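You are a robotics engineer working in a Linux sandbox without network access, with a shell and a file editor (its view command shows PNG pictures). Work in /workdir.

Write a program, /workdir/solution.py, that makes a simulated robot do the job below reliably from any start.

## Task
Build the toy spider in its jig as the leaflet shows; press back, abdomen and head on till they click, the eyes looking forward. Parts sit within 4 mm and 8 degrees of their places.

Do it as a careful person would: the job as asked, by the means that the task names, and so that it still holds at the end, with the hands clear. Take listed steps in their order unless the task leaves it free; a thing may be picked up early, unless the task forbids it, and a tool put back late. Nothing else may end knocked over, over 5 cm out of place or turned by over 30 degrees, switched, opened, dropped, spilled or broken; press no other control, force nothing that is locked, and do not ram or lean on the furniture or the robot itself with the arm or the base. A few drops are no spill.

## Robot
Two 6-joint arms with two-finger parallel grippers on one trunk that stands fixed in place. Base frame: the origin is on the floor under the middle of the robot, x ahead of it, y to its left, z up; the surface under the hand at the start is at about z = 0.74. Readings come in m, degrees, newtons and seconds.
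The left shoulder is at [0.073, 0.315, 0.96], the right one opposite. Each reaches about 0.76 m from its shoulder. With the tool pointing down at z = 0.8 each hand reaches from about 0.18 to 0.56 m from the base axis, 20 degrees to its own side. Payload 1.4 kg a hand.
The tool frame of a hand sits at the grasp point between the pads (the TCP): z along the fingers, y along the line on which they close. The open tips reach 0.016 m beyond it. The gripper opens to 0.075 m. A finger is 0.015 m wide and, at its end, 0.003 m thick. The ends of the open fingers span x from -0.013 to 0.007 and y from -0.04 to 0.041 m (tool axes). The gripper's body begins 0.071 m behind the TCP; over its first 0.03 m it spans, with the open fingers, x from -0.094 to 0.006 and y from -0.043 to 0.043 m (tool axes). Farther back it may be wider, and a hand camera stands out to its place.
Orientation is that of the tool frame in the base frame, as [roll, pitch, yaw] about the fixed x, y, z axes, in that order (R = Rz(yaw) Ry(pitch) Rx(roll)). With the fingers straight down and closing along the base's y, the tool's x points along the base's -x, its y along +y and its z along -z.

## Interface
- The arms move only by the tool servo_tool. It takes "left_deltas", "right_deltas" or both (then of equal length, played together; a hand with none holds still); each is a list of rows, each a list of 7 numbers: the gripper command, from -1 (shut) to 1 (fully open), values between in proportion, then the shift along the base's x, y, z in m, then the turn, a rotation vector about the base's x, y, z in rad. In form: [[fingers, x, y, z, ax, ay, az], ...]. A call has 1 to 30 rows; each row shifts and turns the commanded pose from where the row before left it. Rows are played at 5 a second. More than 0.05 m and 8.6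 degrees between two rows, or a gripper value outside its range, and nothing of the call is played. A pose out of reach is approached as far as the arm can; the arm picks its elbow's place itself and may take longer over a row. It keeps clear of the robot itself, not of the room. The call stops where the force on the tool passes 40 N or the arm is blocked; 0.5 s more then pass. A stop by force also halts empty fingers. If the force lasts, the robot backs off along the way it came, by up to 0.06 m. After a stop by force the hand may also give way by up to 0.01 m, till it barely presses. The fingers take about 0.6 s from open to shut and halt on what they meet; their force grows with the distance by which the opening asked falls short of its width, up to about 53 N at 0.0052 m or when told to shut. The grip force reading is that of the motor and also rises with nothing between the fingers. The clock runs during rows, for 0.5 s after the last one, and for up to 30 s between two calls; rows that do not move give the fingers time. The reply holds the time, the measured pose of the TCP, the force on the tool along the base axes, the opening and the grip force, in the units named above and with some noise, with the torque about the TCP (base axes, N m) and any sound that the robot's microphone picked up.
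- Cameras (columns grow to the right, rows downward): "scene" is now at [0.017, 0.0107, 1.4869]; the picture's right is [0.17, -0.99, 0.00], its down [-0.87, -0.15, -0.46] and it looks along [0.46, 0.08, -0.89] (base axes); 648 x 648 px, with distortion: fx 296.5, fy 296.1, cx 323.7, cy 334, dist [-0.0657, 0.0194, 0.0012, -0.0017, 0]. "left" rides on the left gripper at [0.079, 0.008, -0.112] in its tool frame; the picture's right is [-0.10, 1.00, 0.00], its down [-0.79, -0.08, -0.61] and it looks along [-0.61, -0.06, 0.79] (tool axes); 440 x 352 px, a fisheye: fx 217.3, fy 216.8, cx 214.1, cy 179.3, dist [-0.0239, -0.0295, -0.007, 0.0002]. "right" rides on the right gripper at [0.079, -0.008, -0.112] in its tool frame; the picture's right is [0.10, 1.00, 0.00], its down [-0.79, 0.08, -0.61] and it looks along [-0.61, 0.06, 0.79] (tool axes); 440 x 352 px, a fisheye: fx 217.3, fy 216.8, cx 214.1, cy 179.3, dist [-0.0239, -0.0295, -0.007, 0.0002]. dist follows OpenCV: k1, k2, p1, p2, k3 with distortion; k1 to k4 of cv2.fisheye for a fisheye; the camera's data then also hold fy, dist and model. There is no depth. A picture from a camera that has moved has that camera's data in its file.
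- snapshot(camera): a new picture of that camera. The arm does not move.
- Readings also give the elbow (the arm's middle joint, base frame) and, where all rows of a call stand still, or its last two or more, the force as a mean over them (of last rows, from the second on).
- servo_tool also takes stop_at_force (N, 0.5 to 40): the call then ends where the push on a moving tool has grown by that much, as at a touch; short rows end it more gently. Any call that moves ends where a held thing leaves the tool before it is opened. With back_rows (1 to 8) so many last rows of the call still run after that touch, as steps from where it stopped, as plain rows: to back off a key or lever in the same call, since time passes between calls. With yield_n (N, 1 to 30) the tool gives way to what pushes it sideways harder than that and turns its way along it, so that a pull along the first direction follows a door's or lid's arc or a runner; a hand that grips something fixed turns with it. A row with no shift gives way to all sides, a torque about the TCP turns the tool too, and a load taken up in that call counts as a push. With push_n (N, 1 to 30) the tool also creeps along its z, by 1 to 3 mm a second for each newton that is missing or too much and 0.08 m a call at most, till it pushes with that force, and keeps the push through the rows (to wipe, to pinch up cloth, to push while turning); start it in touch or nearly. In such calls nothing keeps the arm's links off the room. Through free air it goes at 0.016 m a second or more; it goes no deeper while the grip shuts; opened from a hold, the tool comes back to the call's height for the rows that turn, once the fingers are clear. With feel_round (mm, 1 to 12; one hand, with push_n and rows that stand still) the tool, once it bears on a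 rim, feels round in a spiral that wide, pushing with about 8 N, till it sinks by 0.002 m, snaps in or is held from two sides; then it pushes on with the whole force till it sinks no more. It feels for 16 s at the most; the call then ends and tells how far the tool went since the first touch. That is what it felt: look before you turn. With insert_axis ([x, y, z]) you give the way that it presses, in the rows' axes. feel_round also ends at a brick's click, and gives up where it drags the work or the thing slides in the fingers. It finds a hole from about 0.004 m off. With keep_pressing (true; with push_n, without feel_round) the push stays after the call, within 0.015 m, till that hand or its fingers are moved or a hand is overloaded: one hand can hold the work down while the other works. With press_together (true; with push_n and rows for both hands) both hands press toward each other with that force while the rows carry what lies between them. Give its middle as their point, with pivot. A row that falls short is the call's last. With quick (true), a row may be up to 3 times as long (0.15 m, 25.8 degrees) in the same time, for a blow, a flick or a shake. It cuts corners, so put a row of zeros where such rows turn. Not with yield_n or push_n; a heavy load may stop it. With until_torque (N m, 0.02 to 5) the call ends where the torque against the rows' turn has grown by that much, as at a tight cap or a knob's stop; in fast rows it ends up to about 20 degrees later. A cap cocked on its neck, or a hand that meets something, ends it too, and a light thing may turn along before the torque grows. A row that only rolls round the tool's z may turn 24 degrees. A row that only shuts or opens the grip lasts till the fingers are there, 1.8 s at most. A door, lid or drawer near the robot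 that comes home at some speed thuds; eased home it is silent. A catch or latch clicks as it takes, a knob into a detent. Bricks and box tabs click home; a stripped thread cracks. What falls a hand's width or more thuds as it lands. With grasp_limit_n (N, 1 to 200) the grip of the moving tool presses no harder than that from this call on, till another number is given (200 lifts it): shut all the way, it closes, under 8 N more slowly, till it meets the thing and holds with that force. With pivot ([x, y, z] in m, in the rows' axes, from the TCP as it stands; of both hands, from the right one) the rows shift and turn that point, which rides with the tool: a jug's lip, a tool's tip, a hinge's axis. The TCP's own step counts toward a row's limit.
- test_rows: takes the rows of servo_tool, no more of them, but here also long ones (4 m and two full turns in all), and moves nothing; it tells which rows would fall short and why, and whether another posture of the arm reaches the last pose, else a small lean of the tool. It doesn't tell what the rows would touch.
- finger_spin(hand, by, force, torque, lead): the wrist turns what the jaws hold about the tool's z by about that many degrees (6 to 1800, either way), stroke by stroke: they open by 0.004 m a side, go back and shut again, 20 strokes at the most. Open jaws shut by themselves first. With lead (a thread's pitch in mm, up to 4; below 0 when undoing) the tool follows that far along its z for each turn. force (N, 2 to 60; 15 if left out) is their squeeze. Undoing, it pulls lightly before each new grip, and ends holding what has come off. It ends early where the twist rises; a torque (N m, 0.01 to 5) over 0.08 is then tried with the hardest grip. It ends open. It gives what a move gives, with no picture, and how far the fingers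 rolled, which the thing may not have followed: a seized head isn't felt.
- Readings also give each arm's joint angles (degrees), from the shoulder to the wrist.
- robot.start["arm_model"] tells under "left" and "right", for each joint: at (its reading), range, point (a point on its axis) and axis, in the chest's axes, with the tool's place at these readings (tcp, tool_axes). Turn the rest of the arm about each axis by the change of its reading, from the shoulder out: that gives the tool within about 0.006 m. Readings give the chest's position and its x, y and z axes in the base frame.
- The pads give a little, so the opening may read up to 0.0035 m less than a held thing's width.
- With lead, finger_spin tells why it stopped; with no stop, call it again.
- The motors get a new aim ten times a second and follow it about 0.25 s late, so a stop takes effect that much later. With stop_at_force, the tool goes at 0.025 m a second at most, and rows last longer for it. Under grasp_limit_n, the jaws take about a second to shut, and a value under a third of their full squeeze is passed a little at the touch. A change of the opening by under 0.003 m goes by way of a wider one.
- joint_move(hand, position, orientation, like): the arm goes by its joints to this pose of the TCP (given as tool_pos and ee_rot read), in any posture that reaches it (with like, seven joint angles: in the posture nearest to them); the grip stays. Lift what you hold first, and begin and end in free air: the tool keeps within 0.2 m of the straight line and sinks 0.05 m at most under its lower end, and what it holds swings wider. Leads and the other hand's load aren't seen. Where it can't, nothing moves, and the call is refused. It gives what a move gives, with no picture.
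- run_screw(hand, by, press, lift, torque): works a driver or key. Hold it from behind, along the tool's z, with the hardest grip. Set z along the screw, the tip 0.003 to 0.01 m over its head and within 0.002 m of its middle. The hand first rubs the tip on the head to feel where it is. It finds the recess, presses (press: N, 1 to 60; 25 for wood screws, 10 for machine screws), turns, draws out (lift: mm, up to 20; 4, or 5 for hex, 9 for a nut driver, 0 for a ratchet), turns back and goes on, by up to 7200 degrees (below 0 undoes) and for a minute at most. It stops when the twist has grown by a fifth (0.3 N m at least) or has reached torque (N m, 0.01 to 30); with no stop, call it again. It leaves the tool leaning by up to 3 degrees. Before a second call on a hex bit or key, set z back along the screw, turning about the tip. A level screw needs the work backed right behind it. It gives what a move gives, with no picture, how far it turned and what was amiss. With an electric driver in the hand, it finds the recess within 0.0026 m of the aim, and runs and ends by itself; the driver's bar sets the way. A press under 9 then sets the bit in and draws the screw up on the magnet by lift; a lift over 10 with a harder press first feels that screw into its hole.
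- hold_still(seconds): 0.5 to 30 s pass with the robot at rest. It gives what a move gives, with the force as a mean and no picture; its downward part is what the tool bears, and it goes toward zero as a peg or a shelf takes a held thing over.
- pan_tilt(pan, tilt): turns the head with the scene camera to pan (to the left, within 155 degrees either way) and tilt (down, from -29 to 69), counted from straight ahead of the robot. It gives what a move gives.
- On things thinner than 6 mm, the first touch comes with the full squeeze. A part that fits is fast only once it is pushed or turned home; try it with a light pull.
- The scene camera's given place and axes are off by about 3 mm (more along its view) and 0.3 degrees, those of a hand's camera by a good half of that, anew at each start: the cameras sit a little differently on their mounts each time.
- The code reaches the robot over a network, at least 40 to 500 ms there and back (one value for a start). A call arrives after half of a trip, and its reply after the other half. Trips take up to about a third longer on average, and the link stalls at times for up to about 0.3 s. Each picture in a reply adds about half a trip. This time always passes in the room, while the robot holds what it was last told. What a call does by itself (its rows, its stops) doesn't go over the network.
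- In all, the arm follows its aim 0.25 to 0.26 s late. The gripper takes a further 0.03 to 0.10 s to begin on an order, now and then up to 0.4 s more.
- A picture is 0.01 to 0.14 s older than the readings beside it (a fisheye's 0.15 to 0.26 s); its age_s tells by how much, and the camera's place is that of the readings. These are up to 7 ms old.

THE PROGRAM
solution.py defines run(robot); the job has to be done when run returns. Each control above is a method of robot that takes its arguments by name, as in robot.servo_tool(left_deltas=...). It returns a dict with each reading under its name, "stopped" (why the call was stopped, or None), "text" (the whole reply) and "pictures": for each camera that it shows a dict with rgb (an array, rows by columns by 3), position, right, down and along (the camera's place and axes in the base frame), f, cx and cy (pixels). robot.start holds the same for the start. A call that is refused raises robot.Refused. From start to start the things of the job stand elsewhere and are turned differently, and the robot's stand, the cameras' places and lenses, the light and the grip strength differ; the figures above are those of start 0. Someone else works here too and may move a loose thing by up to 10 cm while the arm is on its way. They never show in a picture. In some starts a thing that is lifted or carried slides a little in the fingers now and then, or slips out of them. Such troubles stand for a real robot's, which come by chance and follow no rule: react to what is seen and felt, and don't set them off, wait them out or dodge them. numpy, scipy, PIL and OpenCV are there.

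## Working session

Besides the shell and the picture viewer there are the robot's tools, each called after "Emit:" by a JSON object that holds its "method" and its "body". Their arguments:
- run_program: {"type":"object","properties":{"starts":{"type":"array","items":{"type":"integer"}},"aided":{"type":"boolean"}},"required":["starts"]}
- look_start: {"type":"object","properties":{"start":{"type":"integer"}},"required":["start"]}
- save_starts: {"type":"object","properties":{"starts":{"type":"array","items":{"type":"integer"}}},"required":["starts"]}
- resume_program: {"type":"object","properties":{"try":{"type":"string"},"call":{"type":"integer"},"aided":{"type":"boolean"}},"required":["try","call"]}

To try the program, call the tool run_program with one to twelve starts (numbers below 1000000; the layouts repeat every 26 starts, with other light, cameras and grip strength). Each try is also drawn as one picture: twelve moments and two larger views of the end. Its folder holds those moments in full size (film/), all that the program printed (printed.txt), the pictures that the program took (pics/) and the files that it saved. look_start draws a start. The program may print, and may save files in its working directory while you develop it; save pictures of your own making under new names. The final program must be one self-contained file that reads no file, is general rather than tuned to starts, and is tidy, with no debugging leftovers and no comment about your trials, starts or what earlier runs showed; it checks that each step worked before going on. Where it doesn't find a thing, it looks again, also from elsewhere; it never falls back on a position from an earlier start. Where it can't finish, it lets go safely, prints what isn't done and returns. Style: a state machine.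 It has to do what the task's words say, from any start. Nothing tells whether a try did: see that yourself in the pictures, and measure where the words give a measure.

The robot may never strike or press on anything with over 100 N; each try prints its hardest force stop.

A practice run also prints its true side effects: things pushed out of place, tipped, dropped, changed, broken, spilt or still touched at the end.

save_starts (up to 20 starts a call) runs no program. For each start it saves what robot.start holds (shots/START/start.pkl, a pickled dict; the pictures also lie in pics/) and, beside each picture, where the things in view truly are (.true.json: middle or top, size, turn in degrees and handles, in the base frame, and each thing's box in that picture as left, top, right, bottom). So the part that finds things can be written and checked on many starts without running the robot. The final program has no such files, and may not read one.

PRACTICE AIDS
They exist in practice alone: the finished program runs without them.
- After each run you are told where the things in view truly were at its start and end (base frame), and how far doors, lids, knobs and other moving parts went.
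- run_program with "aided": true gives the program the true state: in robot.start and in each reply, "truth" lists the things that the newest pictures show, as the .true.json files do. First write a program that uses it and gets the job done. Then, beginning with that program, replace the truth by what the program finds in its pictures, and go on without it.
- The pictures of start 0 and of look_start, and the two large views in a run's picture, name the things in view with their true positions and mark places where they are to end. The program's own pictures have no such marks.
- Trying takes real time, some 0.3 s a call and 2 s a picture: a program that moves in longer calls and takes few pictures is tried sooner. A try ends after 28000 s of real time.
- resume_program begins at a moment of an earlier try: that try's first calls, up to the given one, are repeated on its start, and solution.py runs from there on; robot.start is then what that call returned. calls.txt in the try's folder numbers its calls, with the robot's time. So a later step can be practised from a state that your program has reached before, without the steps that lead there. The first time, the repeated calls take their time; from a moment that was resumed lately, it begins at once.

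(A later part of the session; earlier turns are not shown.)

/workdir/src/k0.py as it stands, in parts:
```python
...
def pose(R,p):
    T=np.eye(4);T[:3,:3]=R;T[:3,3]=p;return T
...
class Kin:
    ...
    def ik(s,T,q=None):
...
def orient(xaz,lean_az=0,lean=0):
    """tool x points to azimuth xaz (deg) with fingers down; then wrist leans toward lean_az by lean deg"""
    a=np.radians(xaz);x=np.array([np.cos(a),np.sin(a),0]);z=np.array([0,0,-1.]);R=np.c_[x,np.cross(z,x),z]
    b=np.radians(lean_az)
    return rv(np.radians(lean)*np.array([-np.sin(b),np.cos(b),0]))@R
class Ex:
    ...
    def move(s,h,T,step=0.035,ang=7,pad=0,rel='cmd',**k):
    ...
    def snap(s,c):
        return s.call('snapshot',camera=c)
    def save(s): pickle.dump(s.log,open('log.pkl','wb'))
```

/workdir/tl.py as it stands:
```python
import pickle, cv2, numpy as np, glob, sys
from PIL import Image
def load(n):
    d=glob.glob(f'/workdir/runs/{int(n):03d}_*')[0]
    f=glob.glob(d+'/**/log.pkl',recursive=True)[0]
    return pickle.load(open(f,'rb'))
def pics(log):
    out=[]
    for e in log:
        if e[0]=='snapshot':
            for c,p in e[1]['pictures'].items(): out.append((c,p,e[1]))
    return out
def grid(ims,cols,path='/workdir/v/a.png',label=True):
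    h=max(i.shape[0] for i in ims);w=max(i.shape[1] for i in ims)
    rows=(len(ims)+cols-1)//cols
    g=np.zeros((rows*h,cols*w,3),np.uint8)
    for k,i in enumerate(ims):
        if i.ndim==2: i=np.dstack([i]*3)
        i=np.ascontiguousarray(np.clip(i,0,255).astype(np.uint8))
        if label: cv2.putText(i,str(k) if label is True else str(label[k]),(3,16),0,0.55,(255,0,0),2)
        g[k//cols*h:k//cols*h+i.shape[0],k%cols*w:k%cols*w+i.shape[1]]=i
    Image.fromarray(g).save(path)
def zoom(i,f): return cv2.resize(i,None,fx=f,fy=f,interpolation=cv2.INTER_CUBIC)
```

View /workdir/v/a.png

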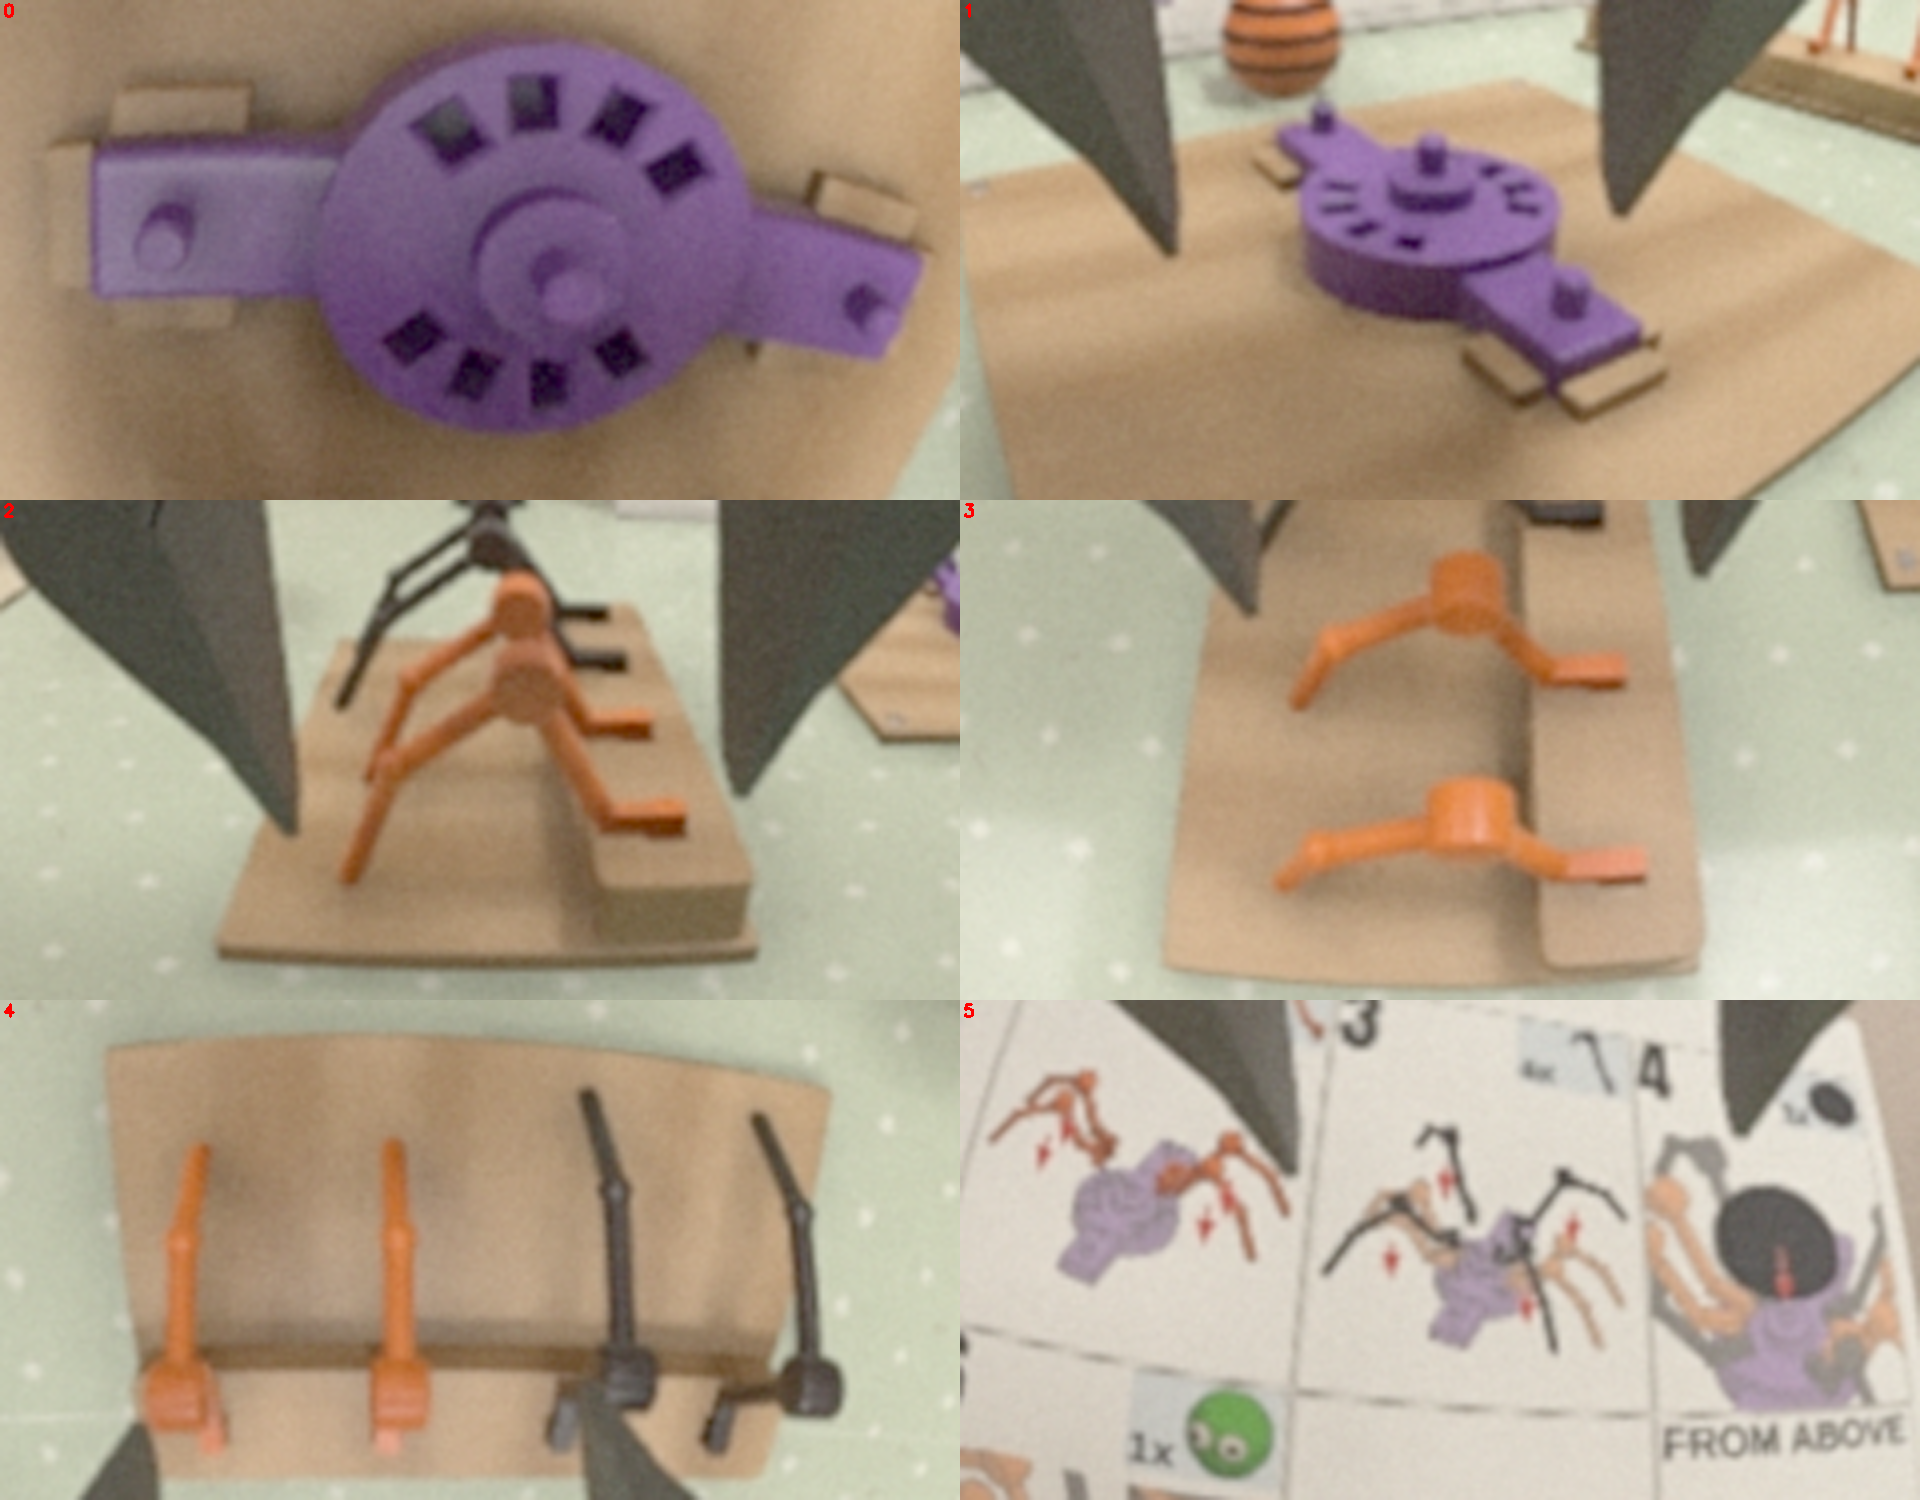

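View /workdir/runs/004_start7/film.png

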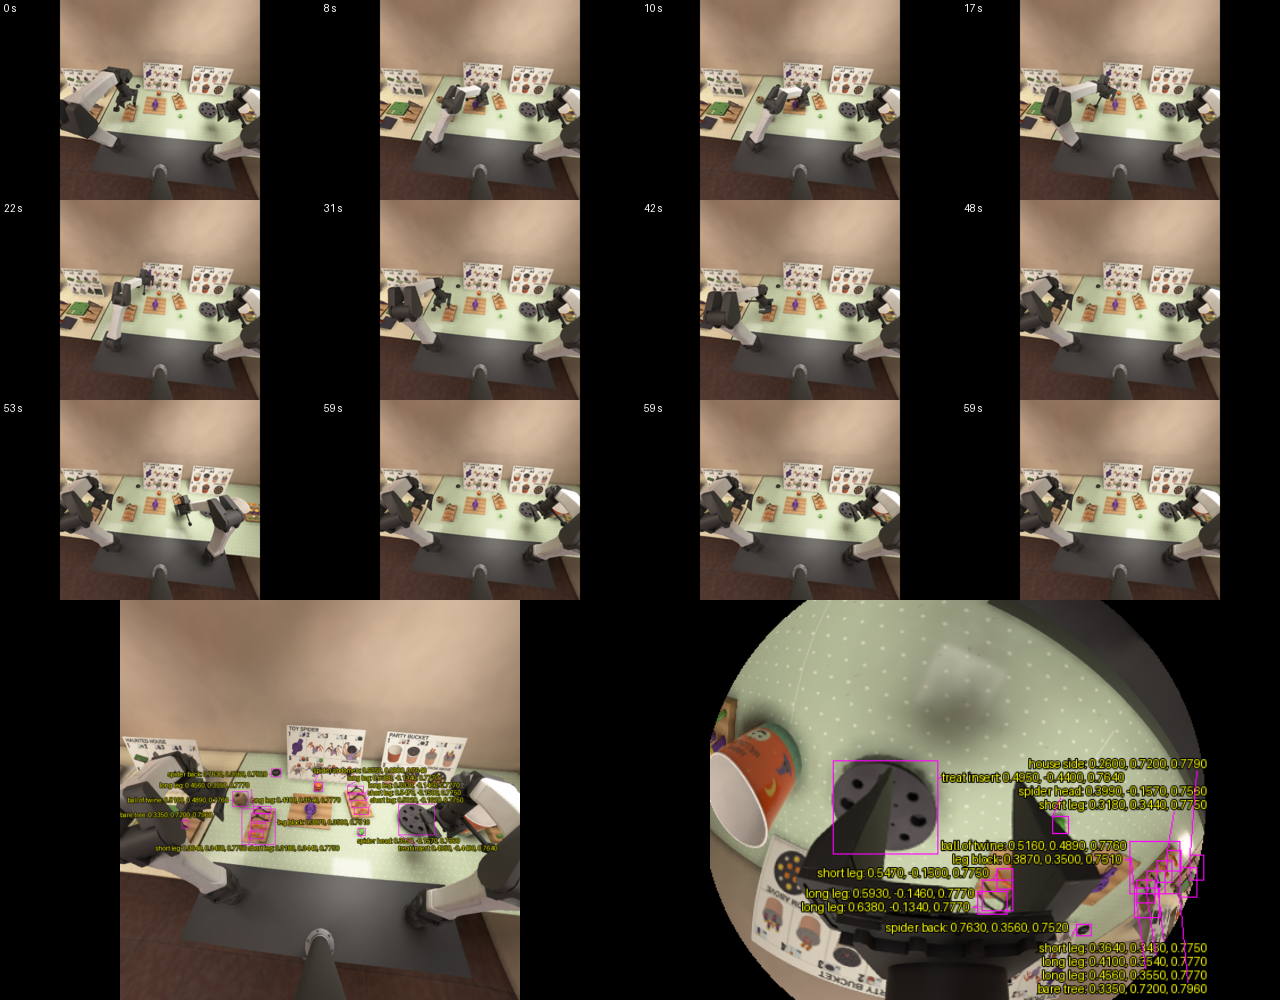

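```bash
cd /workdir
python3 -c "
from tl import *
L=load(4)
import re
for e in L[1:]:
    if e[0]=='servo_tool':
        t=[l for l in e[1]['text'].split('\n') if not re.match(r'(left_|right_|chest|head|t:|left joints|right joints)',l)]
        if t: print(e[1]['t'],t)
print(L[2][1].keys()); print(L[1][1]['pictures'].keys())
P=[p['rgb'] for c,p,r in pics(L) if c!='scene']
grid([cv2.resize(P[3][25:85,170:270],None,fx=8,fy=8,interpolation=0),cv2.resize(P[10][70:130,170:270],None,fx=8,fy=8,interpolation=0)],2)
print(P[3][44:48,212:236].mean(0).T.round())
print(P[13][88:92,142:180].mean(0).T.round())
print(P[13][200:204,150:170].mean(0).T.round())
"
```

```text
26.4 ['left hand out of reach, approached as far as the arm can: row 3 (row 3: the arm is stretched; short by 0.024 m and 0.0 degrees)']
36.4 ["left hand out of reach, approached as far as the arm can: row 2 (row 2: the arm would meet the robot's body; short by 0.024 m and 0.0 degrees)"]
dict_keys(['stopped', 'text', 'taken', 'truth', 'pictures'])
dict_keys([])
[[82. 82. 80. 79. 65. 46. 32. 28. 26. 26. 24. 28. 26. 23. 19. 18. 20. 40.
  61. 71. 76. 80. 81. 81.]
 [58. 58. 55. 55. 44. 30. 20. 19. 19. 19. 18. 20. 18. 12.  7.  5.  4. 19.
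  36. 45. 50. 53. 55. 54.]
 [98. 98. 95. 92. 74. 51. 36. 32. 30. 31. 30. 33. 32. 29. 27. 28. 32. 54.
  78. 89. 94. 96. 97. 97.]]
[[141. 137. 134. 138. 138. 137. 137. 139. 142. 144. 142. 142. 144. 142.
  142. 144. 142. 138. 133. 128. 128. 129. 132. 138. 148. 157. 156. 146.
  134. 118. 108. 104. 102. 102. 104. 105. 106. 110.]
 [146. 141. 138. 140. 136. 129. 118. 110. 109. 110. 107. 107. 110. 107.
  108. 109. 108. 104.  98.  96.  96.  96.  94.  90.  83.  77.  67.  58.
   52.  52.  58.  67.  71.  74.  74.  75.  76.  79.]
 [119. 114. 112. 113. 110. 102.  88.  78.  74.  74.  73.  73.  74.  72.
   72.  74.  74.  70.  66.  64.  64.  65.  63.  56.  46.  35.  22.  15.
   14.  19.  30.  41.  46.  47.  47.  48.  48.  50.]]
[[ 51.  51.  51.  52.  52.  50.  48.  50.  50.  61.  99. 145. 168. 170.
  170. 170. 168. 168. 170. 169.]
 [ 46.  47.  47.  48.  46.  44.  44.  46.  46.  61. 101. 148. 174. 178.
  177. 178. 175. 174. 176. 176.]
 [ 37.  36.  36.  37.  37.  35.  34.  35.  35.  45.  80. 122. 144. 146.
  144. 144. 143. 144. 144. 142.]]
```

View /workdir/v/a.png

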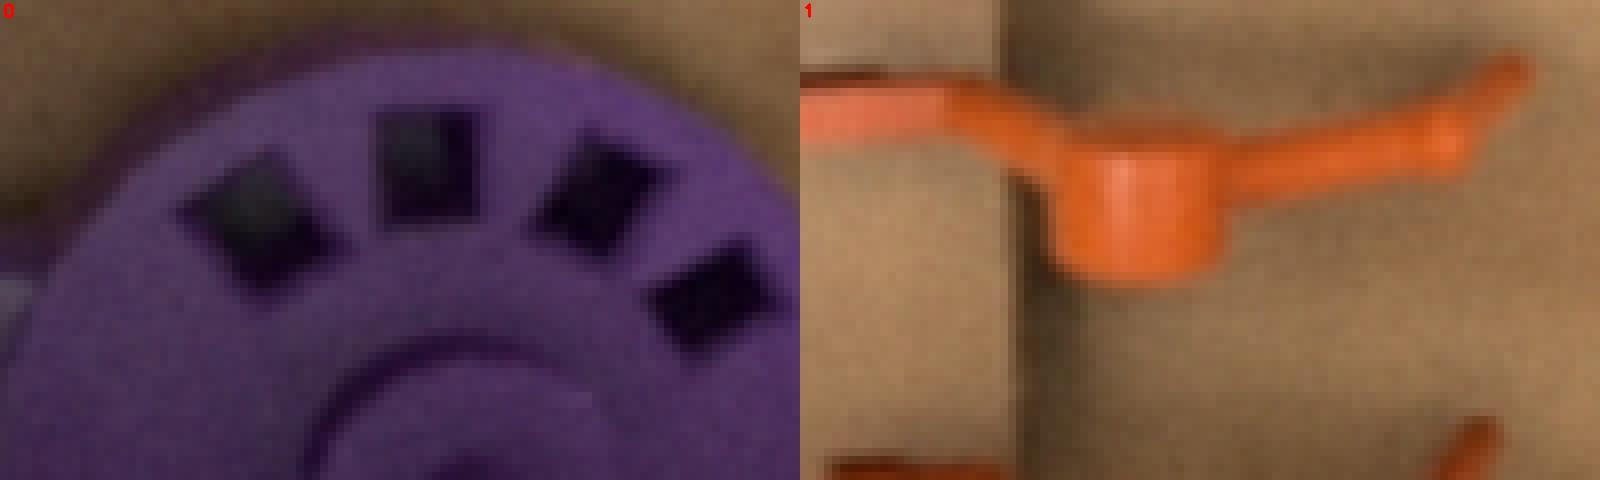

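```bash
cd /workdir; cat > src/e2.py <<'EOF'
def run(robot):
    e=Ex(robot)
    rng=np.random.default_rng(1)
    try:
        B=np.array([[t['centre'] for t in robot.start['truth'] if t['name']=='spider belly'][0]][0]);B[2]=0.77
        for h,sg in(('left',1),('right',-1)):
            e.move(h,pose(orient(180),[0.26,0.46*sg,0.96]))
        e.snap('scene')
        for h,sg in(('left',1),('right',-1)):
            k=e.kin[h]
            d=k.pt[0]-B;az=np.degrees(np.arctan2(d[1],d[0]))
            e.move(h,pose(orient(az,az,25),B+[-0.05,0.05*sg,0.14]))
            for roll in np.linspace(-100,100,14):
                for tr in range(1000):
                    R=orient(az+roll,az+rng.uniform(-70,70),rng.uniform(0,45))
                    p=B-R[:,2]*rng.uniform(0.04,0.10)-R[:,0]*rng.uniform(-0.01,0.03)+rng.normal(0,0.01,3)
                    T=pose(R,p); cam=T@[0.079,0,-0.112,1]
                    if p[2]<0.825 or cam[2]<0.87: continue
                    q=k.ik(T)
                    if q is None or (q-k.lim[:,0]).min()<0.2 or (k.lim[:,1]-q).min()<0.1 or q[2]<0.45: continue
                    break
                else: continue
                e.move(h,T,pad=2); e.snap(h)
            e.move(h,pose(orient(az,az,25),B+[-0.05,0.05*sg,0.14]))
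            e.move(h,pose(orient(az,az,25),B+[-0.02,0.02*sg,0.06]),pad=2); e.snap(h)
            # small steps
            T=e.cmd[h].copy()
            for ax in range(3):
                for st in (1,1,1,1,-1,-1,-1,-1,-1,-1,1,1):
                    T=T.copy();T[ax,3]+=st*0.0015
                    e.move(h,T)
                    if h=='left': e.snap(h)
            e.move(h,pose(orient(az,az,25),B+[-0.05,0.05*sg,0.14]))
            e.move(h,pose(orient(180),[0.26,0.46*sg,0.96]))
    finally:
        e.save()
EOF
cat src/k0.py src/e2.py > solution.py
```

```text
(no output)
```

Emit:
{"method": "run_program", "body": {"starts": [25], "aided": true}}

```text
start 25: the program ran to its end; ended at 153 s after 179 calls; force stops 0; side effects: none; picture: runs/005_start25/film.png
truly, at the start (base frame, m): short leg middle [0.388, 0.296, 0.775], turned 96.0 degrees; short leg middle [0.433, 0.3, 0.775], turned 96.0 degrees; long leg middle [0.478, 0.313, 0.777], turned 96.0 degrees; long leg middle [0.524, 0.318, 0.777], turned 96.0 degrees; short leg middle [0.404, -0.228, 0.775], turned -89.0 degrees; short leg middle [0.45, -0.227, 0.775], turned -89.0 degrees; long leg middle [0.497, -0.234, 0.777], turned -89.0 degrees; long leg middle [0.543, -0.233, 0.777], turned -89.0 degrees; spider back middle [0.547, 0.178, 0.752], turned -123.0 degrees; spider abdomen middle [0.737, -0.269, 0.764], turned 5.0 degrees; spider head middle [0.688, -0.183, 0.756], turned -165.0 degrees; leg block middle [0.456, 0.307, 0.751], turned -84.0 degrees; treat insert middle [0.495, -0.54, 0.764], turned -80.0 degrees; spider belly middle [0.508, 0.005, 0.762], turned -90.0 degrees; leg block middle [0.473, -0.231, 0.751], turned -89.0 degrees; ball of twine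 middle [0.513, 0.452, 0.776], turned -95.0 degrees
truly, at the end (base frame, m): short leg middle [0.388, 0.296, 0.775], turned 96.0 degrees; short leg middle [0.433, 0.3, 0.775], turned 96.0 degrees; long leg middle [0.478, 0.313, 0.777], turned 96.0 degrees; long leg middle [0.524, 0.318, 0.777], turned 96.0 degrees; short leg middle [0.404, -0.228, 0.775], turned -89.0 degrees; short leg middle [0.45, -0.227, 0.775], turned -89.0 degrees; long leg middle [0.497, -0.234, 0.777], turned -89.0 degrees; long leg middle [0.543, -0.233, 0.777], turned -89.0 degrees; spider back middle [0.547, 0.178, 0.752], turned -123.0 degrees; spider abdomen middle [0.737, -0.269, 0.764], turned 5.0 degrees; spider head middle [0.688, -0.183, 0.756], turned -165.0 degrees; house side middle [0.26, 0.62, 0.779], turned -90.0 degrees; bare tree middle [0.335, 0.62, 0.796], turned -90.0 degrees; window gable middle [0.41, 0.62, 0.811], turned -90.0 degrees; slotted block middle [0.335, 0.62, 0.748], turned -90.0 degrees; ball of twine middle [0.513, 0.452, 0.776], turned -95.0 degrees
 0.1 -3.4] deg [-0.   0.4 -0.2] F [-0.5, 0.2, 0.6] None [33.7, 46.7, 0.0, 75.1, 33.5, 89.7, -0.3] 0.0749
right t 136.7 err mm [-2.4 -0.3 -3.5] deg [-0.1  0.4 -0.3] F [4.3, 3.4, -0.8] None [33.6, 46.4, 0.0, 75.4, 33.5, 89.7, -0.3] 0.0749
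right t 137.5 err mm [-3.1 -0.2 -4.1] deg [-0.1  0.4 -0.4] F [5.6, 4.0, -0.7] None [33.5, 46.3, 0.0, 76.0, 33.2, 89.7, -0.3] 0.0749
right t 138.3 err mm [-2.9 -1.  -3.4] deg [-0.1  0.3 -0.4] F [-1.3, -0.4, -2.4] None [33.5, 46.3, 0.0, 75.8, 33.2, 89.7, -0.3] 0.0749
right t 139.1 err mm [-1.3 -0.3 -1.7] deg [ 0.1 -0.  -0.3] F [-3.0, -2.0, -0.2] None [33.7, 46.3, 0.0, 75.4, 33.2, 89.7, -0.3] 0.0749
right t 139.8 err mm [-1.5  0.4 -2.6] deg [ 0.1 -0.  -0.2] F [-3.1, -1.4, -1.7] None [33.7, 46.3, 0.0, 75.3, 33.3, 89.7, -0.2] 0.0749
right t 140.6 err mm [-1.3 -0.2 -3.7] deg [ 0.1 -0.  -0.2] F [-3.0, -1.4, -2.1] None [33.7, 46.3, 0.0, 75.1, 33.5, 89.7, -0.3] 0.0749
right t 141.4 err mm [-1.3  0.2 -3.5] deg [ 0.1  0.1 -0.2] F [-0.3, -0.9, -1.1] None [33.7, 46.2, 0.0, 74.9, 33.8, 89.7, -0.3] 0.0749
right t 142.2 err mm [-1.1 -0.5 -4.5] deg [ 0.2  0.1 -0.3] F [1.2, 0.9, -1.0] None [33.6, 46.2, 0.0, 74.9, 33.9, 89.7, -0.3] 0.0749
right t 142.9 err mm [-1.6 -0.1 -3.1] deg [ 0.   0.1 -0.2] F [3.6, 2.4, -0.9] None [33.7, 46.2, 0.0, 74.9, 34.0, 89.7, -0.3] 0.0749
right t 143.7 err mm [-1.5 -0.3 -2. ] deg [ 0.   0.1 -0.2] F [-1.9, -1.4, -0.6] None [33.7, 46.2, 0.0, 74.9, 34.0, 89.7, -0.3] 0.0749
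right t 144.5 err mm [-2.4 -0.6 -2. ] deg [ 0.   0.3 -0.2] F [0.2, -0.1, 0.2] None [33.7, 46.2, 0.0, 75.2, 33.8, 89.7, -0.3] 0.0749
right t 145.3 err mm [-2.  -0.6 -0.8] deg [ 0.   0.1 -0.3] F [1.1, 1.1, 0.5] None [33.7, 46.3, 0.0, 75.3, 33.5, 89.7, -0.3] 0.0749
right t 146.1 err mm [-1.3 -0.3 -0. ] deg [ 0.1  0.1 -0.3] F [-0.9, -0.8, 1.2] None [33.6, 46.3, 0.0, 75.3, 33.4, 89.7, -0.3] 0.0749
right t 146.8 err mm [-1.3 -0.6 -0.2] deg [ 0.2  0.1 -0.3] F [-0.3, -0.1, 0.9] None [33.6, 46.5, 0.0, 75.5, 33.1, 89.7, -0.3] 0.0749
right t 147.6 err mm [-1.3 -0.3 -1.3] deg [ 0.1  0.1 -0.3] F [-3.1, -2.3, 1.0] None [33.7, 46.4, 0.0, 75.4, 33.1, 89.7, -0.3] 0.0749
right t 148.4 err mm [-1.5 -0.1 -2.3] deg [ 0.1 -0.  -0.2] F [-1.3, -0.2, -0.9] None [33.7, 46.4, 0.0, 75.4, 33.1, 89.7, -0.3] 0.0749
right t 149.6 err mm [ 0.  -0.7 -4.1] deg [ 0.  -0.2 -0.5] F [5.7, 4.7, -0.6] None [32.5, 32.3, 0.0, 80.8, 41.7, 89.5, -1.2] 0.0749
right t 153.0 err mm [ 0.   1.6 -1.4] deg [ 0.4 -0.1 -0.6] F [-3.6, 2.9, -1.4] None [-33.3, 4.5, 0.0, 104.8, 70.8, 89.6, -32.7] 0.0749
```

```bash
cd /workdir; cut -c1-150 runs/005*/printed.txt | sed -n 18,56p | sed 's/None//; s/err mm//'
```

```text
left t 43.0  [-0.6  0.5  3.3] deg [ 0.  -0.1  0.3] F [-5.4, 3.5, -0.8]  [31.5, 30.8, 0.0, 81.5, 42.6, 89.4, -1.4] 0.0749
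left t 44.6  [-2.8  0.9  2.7] deg [ 0.2  0.3 -0.4] F [-4.2, 3.1, 0.9]  [32.7, 44.8, 0.0, 76.9, 33.7, 89.6, -0.9] 0.0749
left t 45.5  [-1.3  0.1  2.6] deg [ 0.1  0.1 -0.3] F [-6.2, 2.3, 0.6]  [32.6, 45.2, 0.0, 76.3, 33.7, 89.5, -0.9] 0.0749
left t 46.4  [-0.5 -0.3  2.9] deg [-0.1 -0.  -0.2] F [-6.4, 4.4, -0.9]  [32.5, 45.5, 0.0, 75.7, 33.7, 89.5, -0.9] 0.0749
left t 47.2  [-0.4 -0.1  3. ] deg [-0.1 -0.  -0.1] F [-5.3, 3.2, 0.1]  [32.4, 45.8, 0.0, 75.3, 33.8, 89.5, -0.9] 0.0749
left t 48.1  [-0.3 -0.2  3.4] deg [-0.2 -0.1 -0. ] F [-5.6, 2.2, 0.3]  [32.3, 46.0, 0.0, 74.7, 34.1, 89.5, -0.9] 0.0749
left t 49.0  [ 0.1 -0.4  2.9] deg [-0.1 -0.  -0.1] F [2.9, -2.0, 0.7]  [32.4, 46.0, 0.0, 74.9, 34.1, 89.5, -0.9] 0.0749
left t 50.0  [-2.   0.9 -0.1] deg [ 0.3  0.6 -0.2] F [4.4, -3.5, -1.0]  [32.5, 45.9, 0.0, 75.6, 34.1, 89.5, -0.9] 0.0749
left t 50.9  [-1.5  1.4 -0.2] deg [ 0.3  0.6 -0.2] F [5.6, -2.8, -0.6]  [32.5, 45.7, 0.0, 76.0, 34.0, 89.5, -0.9] 0.0749
left t 51.8  [-2.1  1.2  0.2] deg [ 0.3  0.6 -0.3] F [5.7, -2.8, -0.4]  [32.7, 45.4, 0.0, 76.5, 33.8, 89.6, -0.9] 0.0749
left t 52.7  [-2.   1.1  0.2] deg [ 0.3  0.6 -0.4] F [5.7, -3.1, -1.0]  [32.8, 45.1, 0.0, 76.9, 33.7, 89.6, -0.8] 0.0749
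left t 53.7  [-1.8  0.7  0.5] deg [ 0.1  0.5 -0.3] F [7.4, -4.2, -1.0]  [32.9, 44.6, 0.0, 77.8, 33.1, 89.5, -0.6] 0.0749
left t 54.6  [-2.8  0.9  0.4] deg [ 0.1  0.4 -0.3] F [-1.6, 0.8, -1.4]  [32.8, 44.6, 0.0, 77.8, 33.0, 89.6, -0.6] 0.0749
left t 55.5  [-2.1  0.5  1.9] deg [-0.1  0.2 -0.2] F [-3.3, 2.5, 0.0]  [32.7, 44.7, 0.0, 77.4, 33.0, 89.5, -0.6] 0.0749
left t 56.4  [-1.2 -0.4  2.3] deg [-0.2  0.1 -0.1] F [-0.4, 0.2, 0.8]  [32.6, 44.7, 0.0, 77.3, 33.0, 89.5, -0.6] 0.0749
left t 57.3  [-1.4 -0.   1.6] deg [-0.   0.3  0.1] F [3.8, -4.1, -1.0]  [32.4, 44.6, 0.0, 77.5, 33.0, 89.5, -0.6] 0.0749
left t 58.2  [-2.7  0.6  0.2] deg [0.1 0.4 0.2] F [5.2, -4.0, -1.3]  [32.3, 44.6, 0.0, 77.9, 33.0, 89.5, -0.7] 0.0749
left t 59.1  [-3.1  1.   0.2] deg [0.1 0.5 0.3] F [4.9, -3.2, -0.3]  [32.2, 44.3, 0.0, 78.4, 32.8, 89.5, -0.7] 0.0749
left t 60.0  [-2.1  1.2  1. ] deg [0.  0.4 0.3] F [-2.4, 1.1, -0.6]  [32.2, 44.4, 0.0, 78.1, 32.8, 89.5, -0.7] 0.0749
left t 60.9  [-1.7  0.9  2. ] deg [-0.1  0.2  0.1] F [-2.8, 2.2, 0.4]  [32.4, 44.4, 0.0, 77.9, 32.8, 89.5, -0.6] 0.0749
left t 61.8  [-1.2  0.7  3.4] deg [-0.3 -0.1  0. ] F [-3.9, 3.2, 0.6]  [32.5, 44.4, 0.0, 77.6, 32.8, 89.5, -0.6] 0.0749
left t 62.7  [-1.2  0.1  3.3] deg [-0.3 -0.2 -0.2] F [-4.6, 2.9, 0.4]  [32.7, 44.6, 0.0, 77.3, 32.8, 89.6, -0.6] 0.0749
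left t 63.6  [-0.2  0.1  3.8] deg [-0.4 -0.2 -0.2] F [-4.2, 3.8, 0.8]  [32.7, 44.8, 0.0, 76.8, 33.0, 89.6, -0.6] 0.0749
left t 64.5  [0.  0.4 3.3] deg [-0.3 -0.2 -0.3] F [-5.0, 3.3, 0.4]  [32.9, 45.1, 0.0, 76.5, 33.1, 89.6, -0.5] 0.0749
left t 65.4  [-0.6 -0.1  2.7] deg [-0.3 -0.1 -0.2] F [3.7, -2.4, 0.2]  [32.8, 45.0, 0.0, 76.8, 33.1, 89.6, -0.6] 0.0749
left t 66.3  [-1.5  0.4  1.3] deg [-0.1  0.2 -0.1] F [3.5, -2.6, -0.6]  [32.7, 45.0, 0.0, 77.1, 33.1, 89.5, -0.6] 0.0749
left t 67.2  [-1.6  0.1  0. ] deg [-0.1  0.2 -0.1] F [2.3, -1.3, -1.7]  [32.7, 44.9, 0.0, 77.1, 33.1, 89.5, -0.6] 0.0749
left t 68.1  [-1.8 -0.1 -1.1] deg [-0.1  0.2 -0.2] F [0.4, 1.5, -2.4]  [32.7, 44.9, 0.0, 77.0, 33.2, 89.5, -0.6] 0.0749
left t 69.0  [-1.8 -0.3 -0.8] deg [-0.1  0.2 -0.2] F [0.8, -0.3, -2.4]  [32.8, 44.7, 0.0, 76.9, 33.4, 89.6, -0.6] 0.0749
left t 69.9  [-1.7 -0.1 -0.3] deg [-0.2  0.1 -0.1] F [-3.7, 2.4, -1.0]  [32.7, 44.5, 0.0, 76.8, 33.7, 89.6, -0.6] 0.0749
left t 70.8  [-1.8 -0.3  1.3] deg [-0.2  0.1 -0.2] F [-1.8, 0.9, -1.1]  [32.7, 44.5, 0.0, 76.8, 33.7, 89.6, -0.6] 0.0749
left t 71.7  [-2.   0.3  2.1] deg [-0.1  0.2 -0.1] F [-0.7, 0.3, 0.7]  [32.7, 44.6, 0.0, 76.9, 33.6, 89.5, -0.6] 0.0749
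left t 72.6  [-1.8  0.6  3.4] deg [-0.1  0.2 -0.1] F [-3.0, 2.2, 1.2]  [32.7, 44.6, 0.0, 76.9, 33.6, 89.5, -0.6] 0.0749
left t 73.5  [-1.7  0.4  3.4] deg [-0.1  0.2 -0.1] F [0.9, -0.2, 1.8]  [32.7, 44.8, 0.0, 76.9, 33.4, 89.5, -0.6] 0.0749
left t 74.4  [-2.6  0.8  3. ] deg [ 0.   0.4 -0.1] F [-5.1, 4.0, 1.5]  [32.7, 44.8, 0.0, 77.2, 33.2, 89.5, -0.6] 0.0749
left t 75.3  [-1.7  0.6  3.2] deg [-0.   0.3 -0.1] F [-4.5, 2.8, 1.3]  [32.7, 45.0, 0.0, 77.2, 33.0, 89.5, -0.6] 0.0749
left t 76.2  [-1.7  0.5  2.4] deg [-0.1  0.2 -0.1] F [2.4, -1.1, 0.9]  [32.7, 44.9, 0.0, 77.2, 33.0, 89.5, -0.6] 0.0749
left t 77.1  [-1.6  0.4  1.1] deg [-0.1  0.2 -0.1] F [-4.5, 2.3, -1.1]  [32.7, 44.9, 0.0, 77.1, 33.0, 89.5, -0.6] 0.0749
left t 78.4  [0.3 0.5 1. ] deg [-0.1 -0.   0.4] F [5.3, -4.3, 0.5]  [31.5, 31.0, 0.0, 81.7, 42.2, 89.3, -1.3] 0.0749
```

```bash
cd /workdir; cat > src/a_geo.py <<'EOF'
import itertools

import cv2
import numpy as np
from scipy.spatial import ConvexHull
from scipy.spatial.transform import Rotation

MM = 0.001
DEG = np.pi / 180
EX, EY, UP = np.eye(3)
HANDS = ("left", "right")


# ---------------------------------------------------------------- rigid motions

def unit(v):
    v = np.asarray(v, float)
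    return v / np.maximum(np.linalg.norm(v, axis=-1, keepdims=True), 1e-12)


def rot(vector):
    return cv2.Rodrigues(np.asarray(vector, float))[0]


def rotvec(R):
    return Rotation.from_matrix(R).as_rotvec()


def pose(R=None, p=(0, 0, 0)):
    T = np.eye(4)
    if R is not None:
        T[:3, :3] = R
    T[:3, 3] = p
    return T


def upright(p, yaw=0.0):
    return pose(rot(UP * yaw), p)


def inv(T):
    return pose(T[:3, :3].T, -T[:3, :3].T @ T[:3, 3])


def apply(T, points):
    return np.asarray(points) @ T[:3, :3].T + T[:3, 3]


def shifted(T, d):
    return pose(T[:3, :3], T[:3, 3] + d)


def nudge(d):
    """The motion with shift d[:3] and rotation vector d[3:]."""
    return pose(rot(d[3:]), d[:3])


def twist(T):
    """The inverse of nudge."""
    return np.r_[T[:3, 3], rotvec(T[:3, :3])]


def heading(v):
    return np.arctan2(v[1], v[0])


def level(angle):
    return np.array([np.cos(angle), np.sin(angle), 0.0])


def wrap(angle):
    return (angle + np.pi) % (2 * np.pi) - np.pi


def tilt(T):
    return np.arccos(np.clip(T[2, 2], -1, 1))


def norm(v):
    return np.linalg.norm(v, axis=-1)


EOF
cat > src/b_cam.py <<'EOF'
# ---------------------------------------------------------------- pictures

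class Picture:
    """A picture with its lens; `pose` is the camera's place as it was reported."""

    def __init__(self, data):
        self.rgb = np.asarray(data["rgb"], np.float32)
        self.focal = np.array([data["f"], data.get("fy", data["f"])])
        self.middle = np.array([data["cx"], data["cy"]])
        self.dist = np.asarray(data.get("dist", np.zeros(5)), float)
        self.fisheye = data.get("model") == "fisheye"
        axes = np.c_[data["right"], data["down"], data["along"]]
        self.pose = pose(Rotation.from_matrix(axes).as_matrix(), data["position"])
        self.maps = {}

    def project(self, points):
        """Pixels of points that are given in the camera's frame."""
        x, y, z = np.moveaxis(np.asarray(points), -1, 0)
        if self.fisheye:
            r = np.maximum(np.hypot(x, y), 1e-9)
            t = np.minimum(np.arctan2(r, z), 1.35)
            s = t * np.polyval(np.r_[self.dist[::-1], 1], t * t) / r
            u, v = x * s, y * s
        else:
            k1, k2, p1, p2, k3 = self.dist
            x, y = x / np.maximum(z, 1e-3), y / np.maximum(z, 1e-3)
            r2 = x * x + y * y
            s = 1 + r2 * (k1 + r2 * (k2 + r2 * k3))
            u = x * s + 2 * p1 * x * y + p2 * (r2 + 2 * x * x)
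            v = y * s + p1 * (r2 + 2 * y * y) + 2 * p2 * x * y
        return np.stack([u, v], -1) * self.focal + self.middle

    def rays(self, pixels):
        """Unit directions, in the camera's frame, of some pixels."""
        flat = ((np.asarray(pixels, float) - self.middle) / self.focal).reshape(-1, 1, 2)
        undistort = cv2.fisheye.undistortPoints if self.fisheye else cv2.undistortPoints
        xy = undistort(flat, np.eye(3), self.dist)[:, 0]
        return unit(np.c_[xy, np.ones(len(xy))])

    def covers(self, pixels, margin=4):
        rows, cols = self.rgb.shape[:2]
        inside = ((pixels > margin) & (pixels < np.array([cols, rows]) - 1 - margin)).all(-1)
        if self.fisheye:
            inside &= norm((pixels - self.middle) / self.focal) < 1.0 - margin / self.focal[0]
        return inside

    @staticmethod
    def sample(image, pixels):
        grid = pixels.reshape(pixels.shape[0], -1, 2).astype(np.float32)
        values = cv2.remap(image, grid, None, cv2.INTER_LINEAR, borderMode=cv2.BORDER_REPLICATE)
        return values.reshape(pixels.shape[:-1] + image.shape[2:])


EOF
cat > d1.py <<'EOF'
from tl import *
exec(open('src/a_geo.py').read()+open('src/b_cam.py').read())
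P=pics(load(5))
print(len(P))
grid([p['rgb'] for c,p,r in P[1:15:2]+P[52:66:3]],4)
EOF
python3 d1.py
```

```text
67
```

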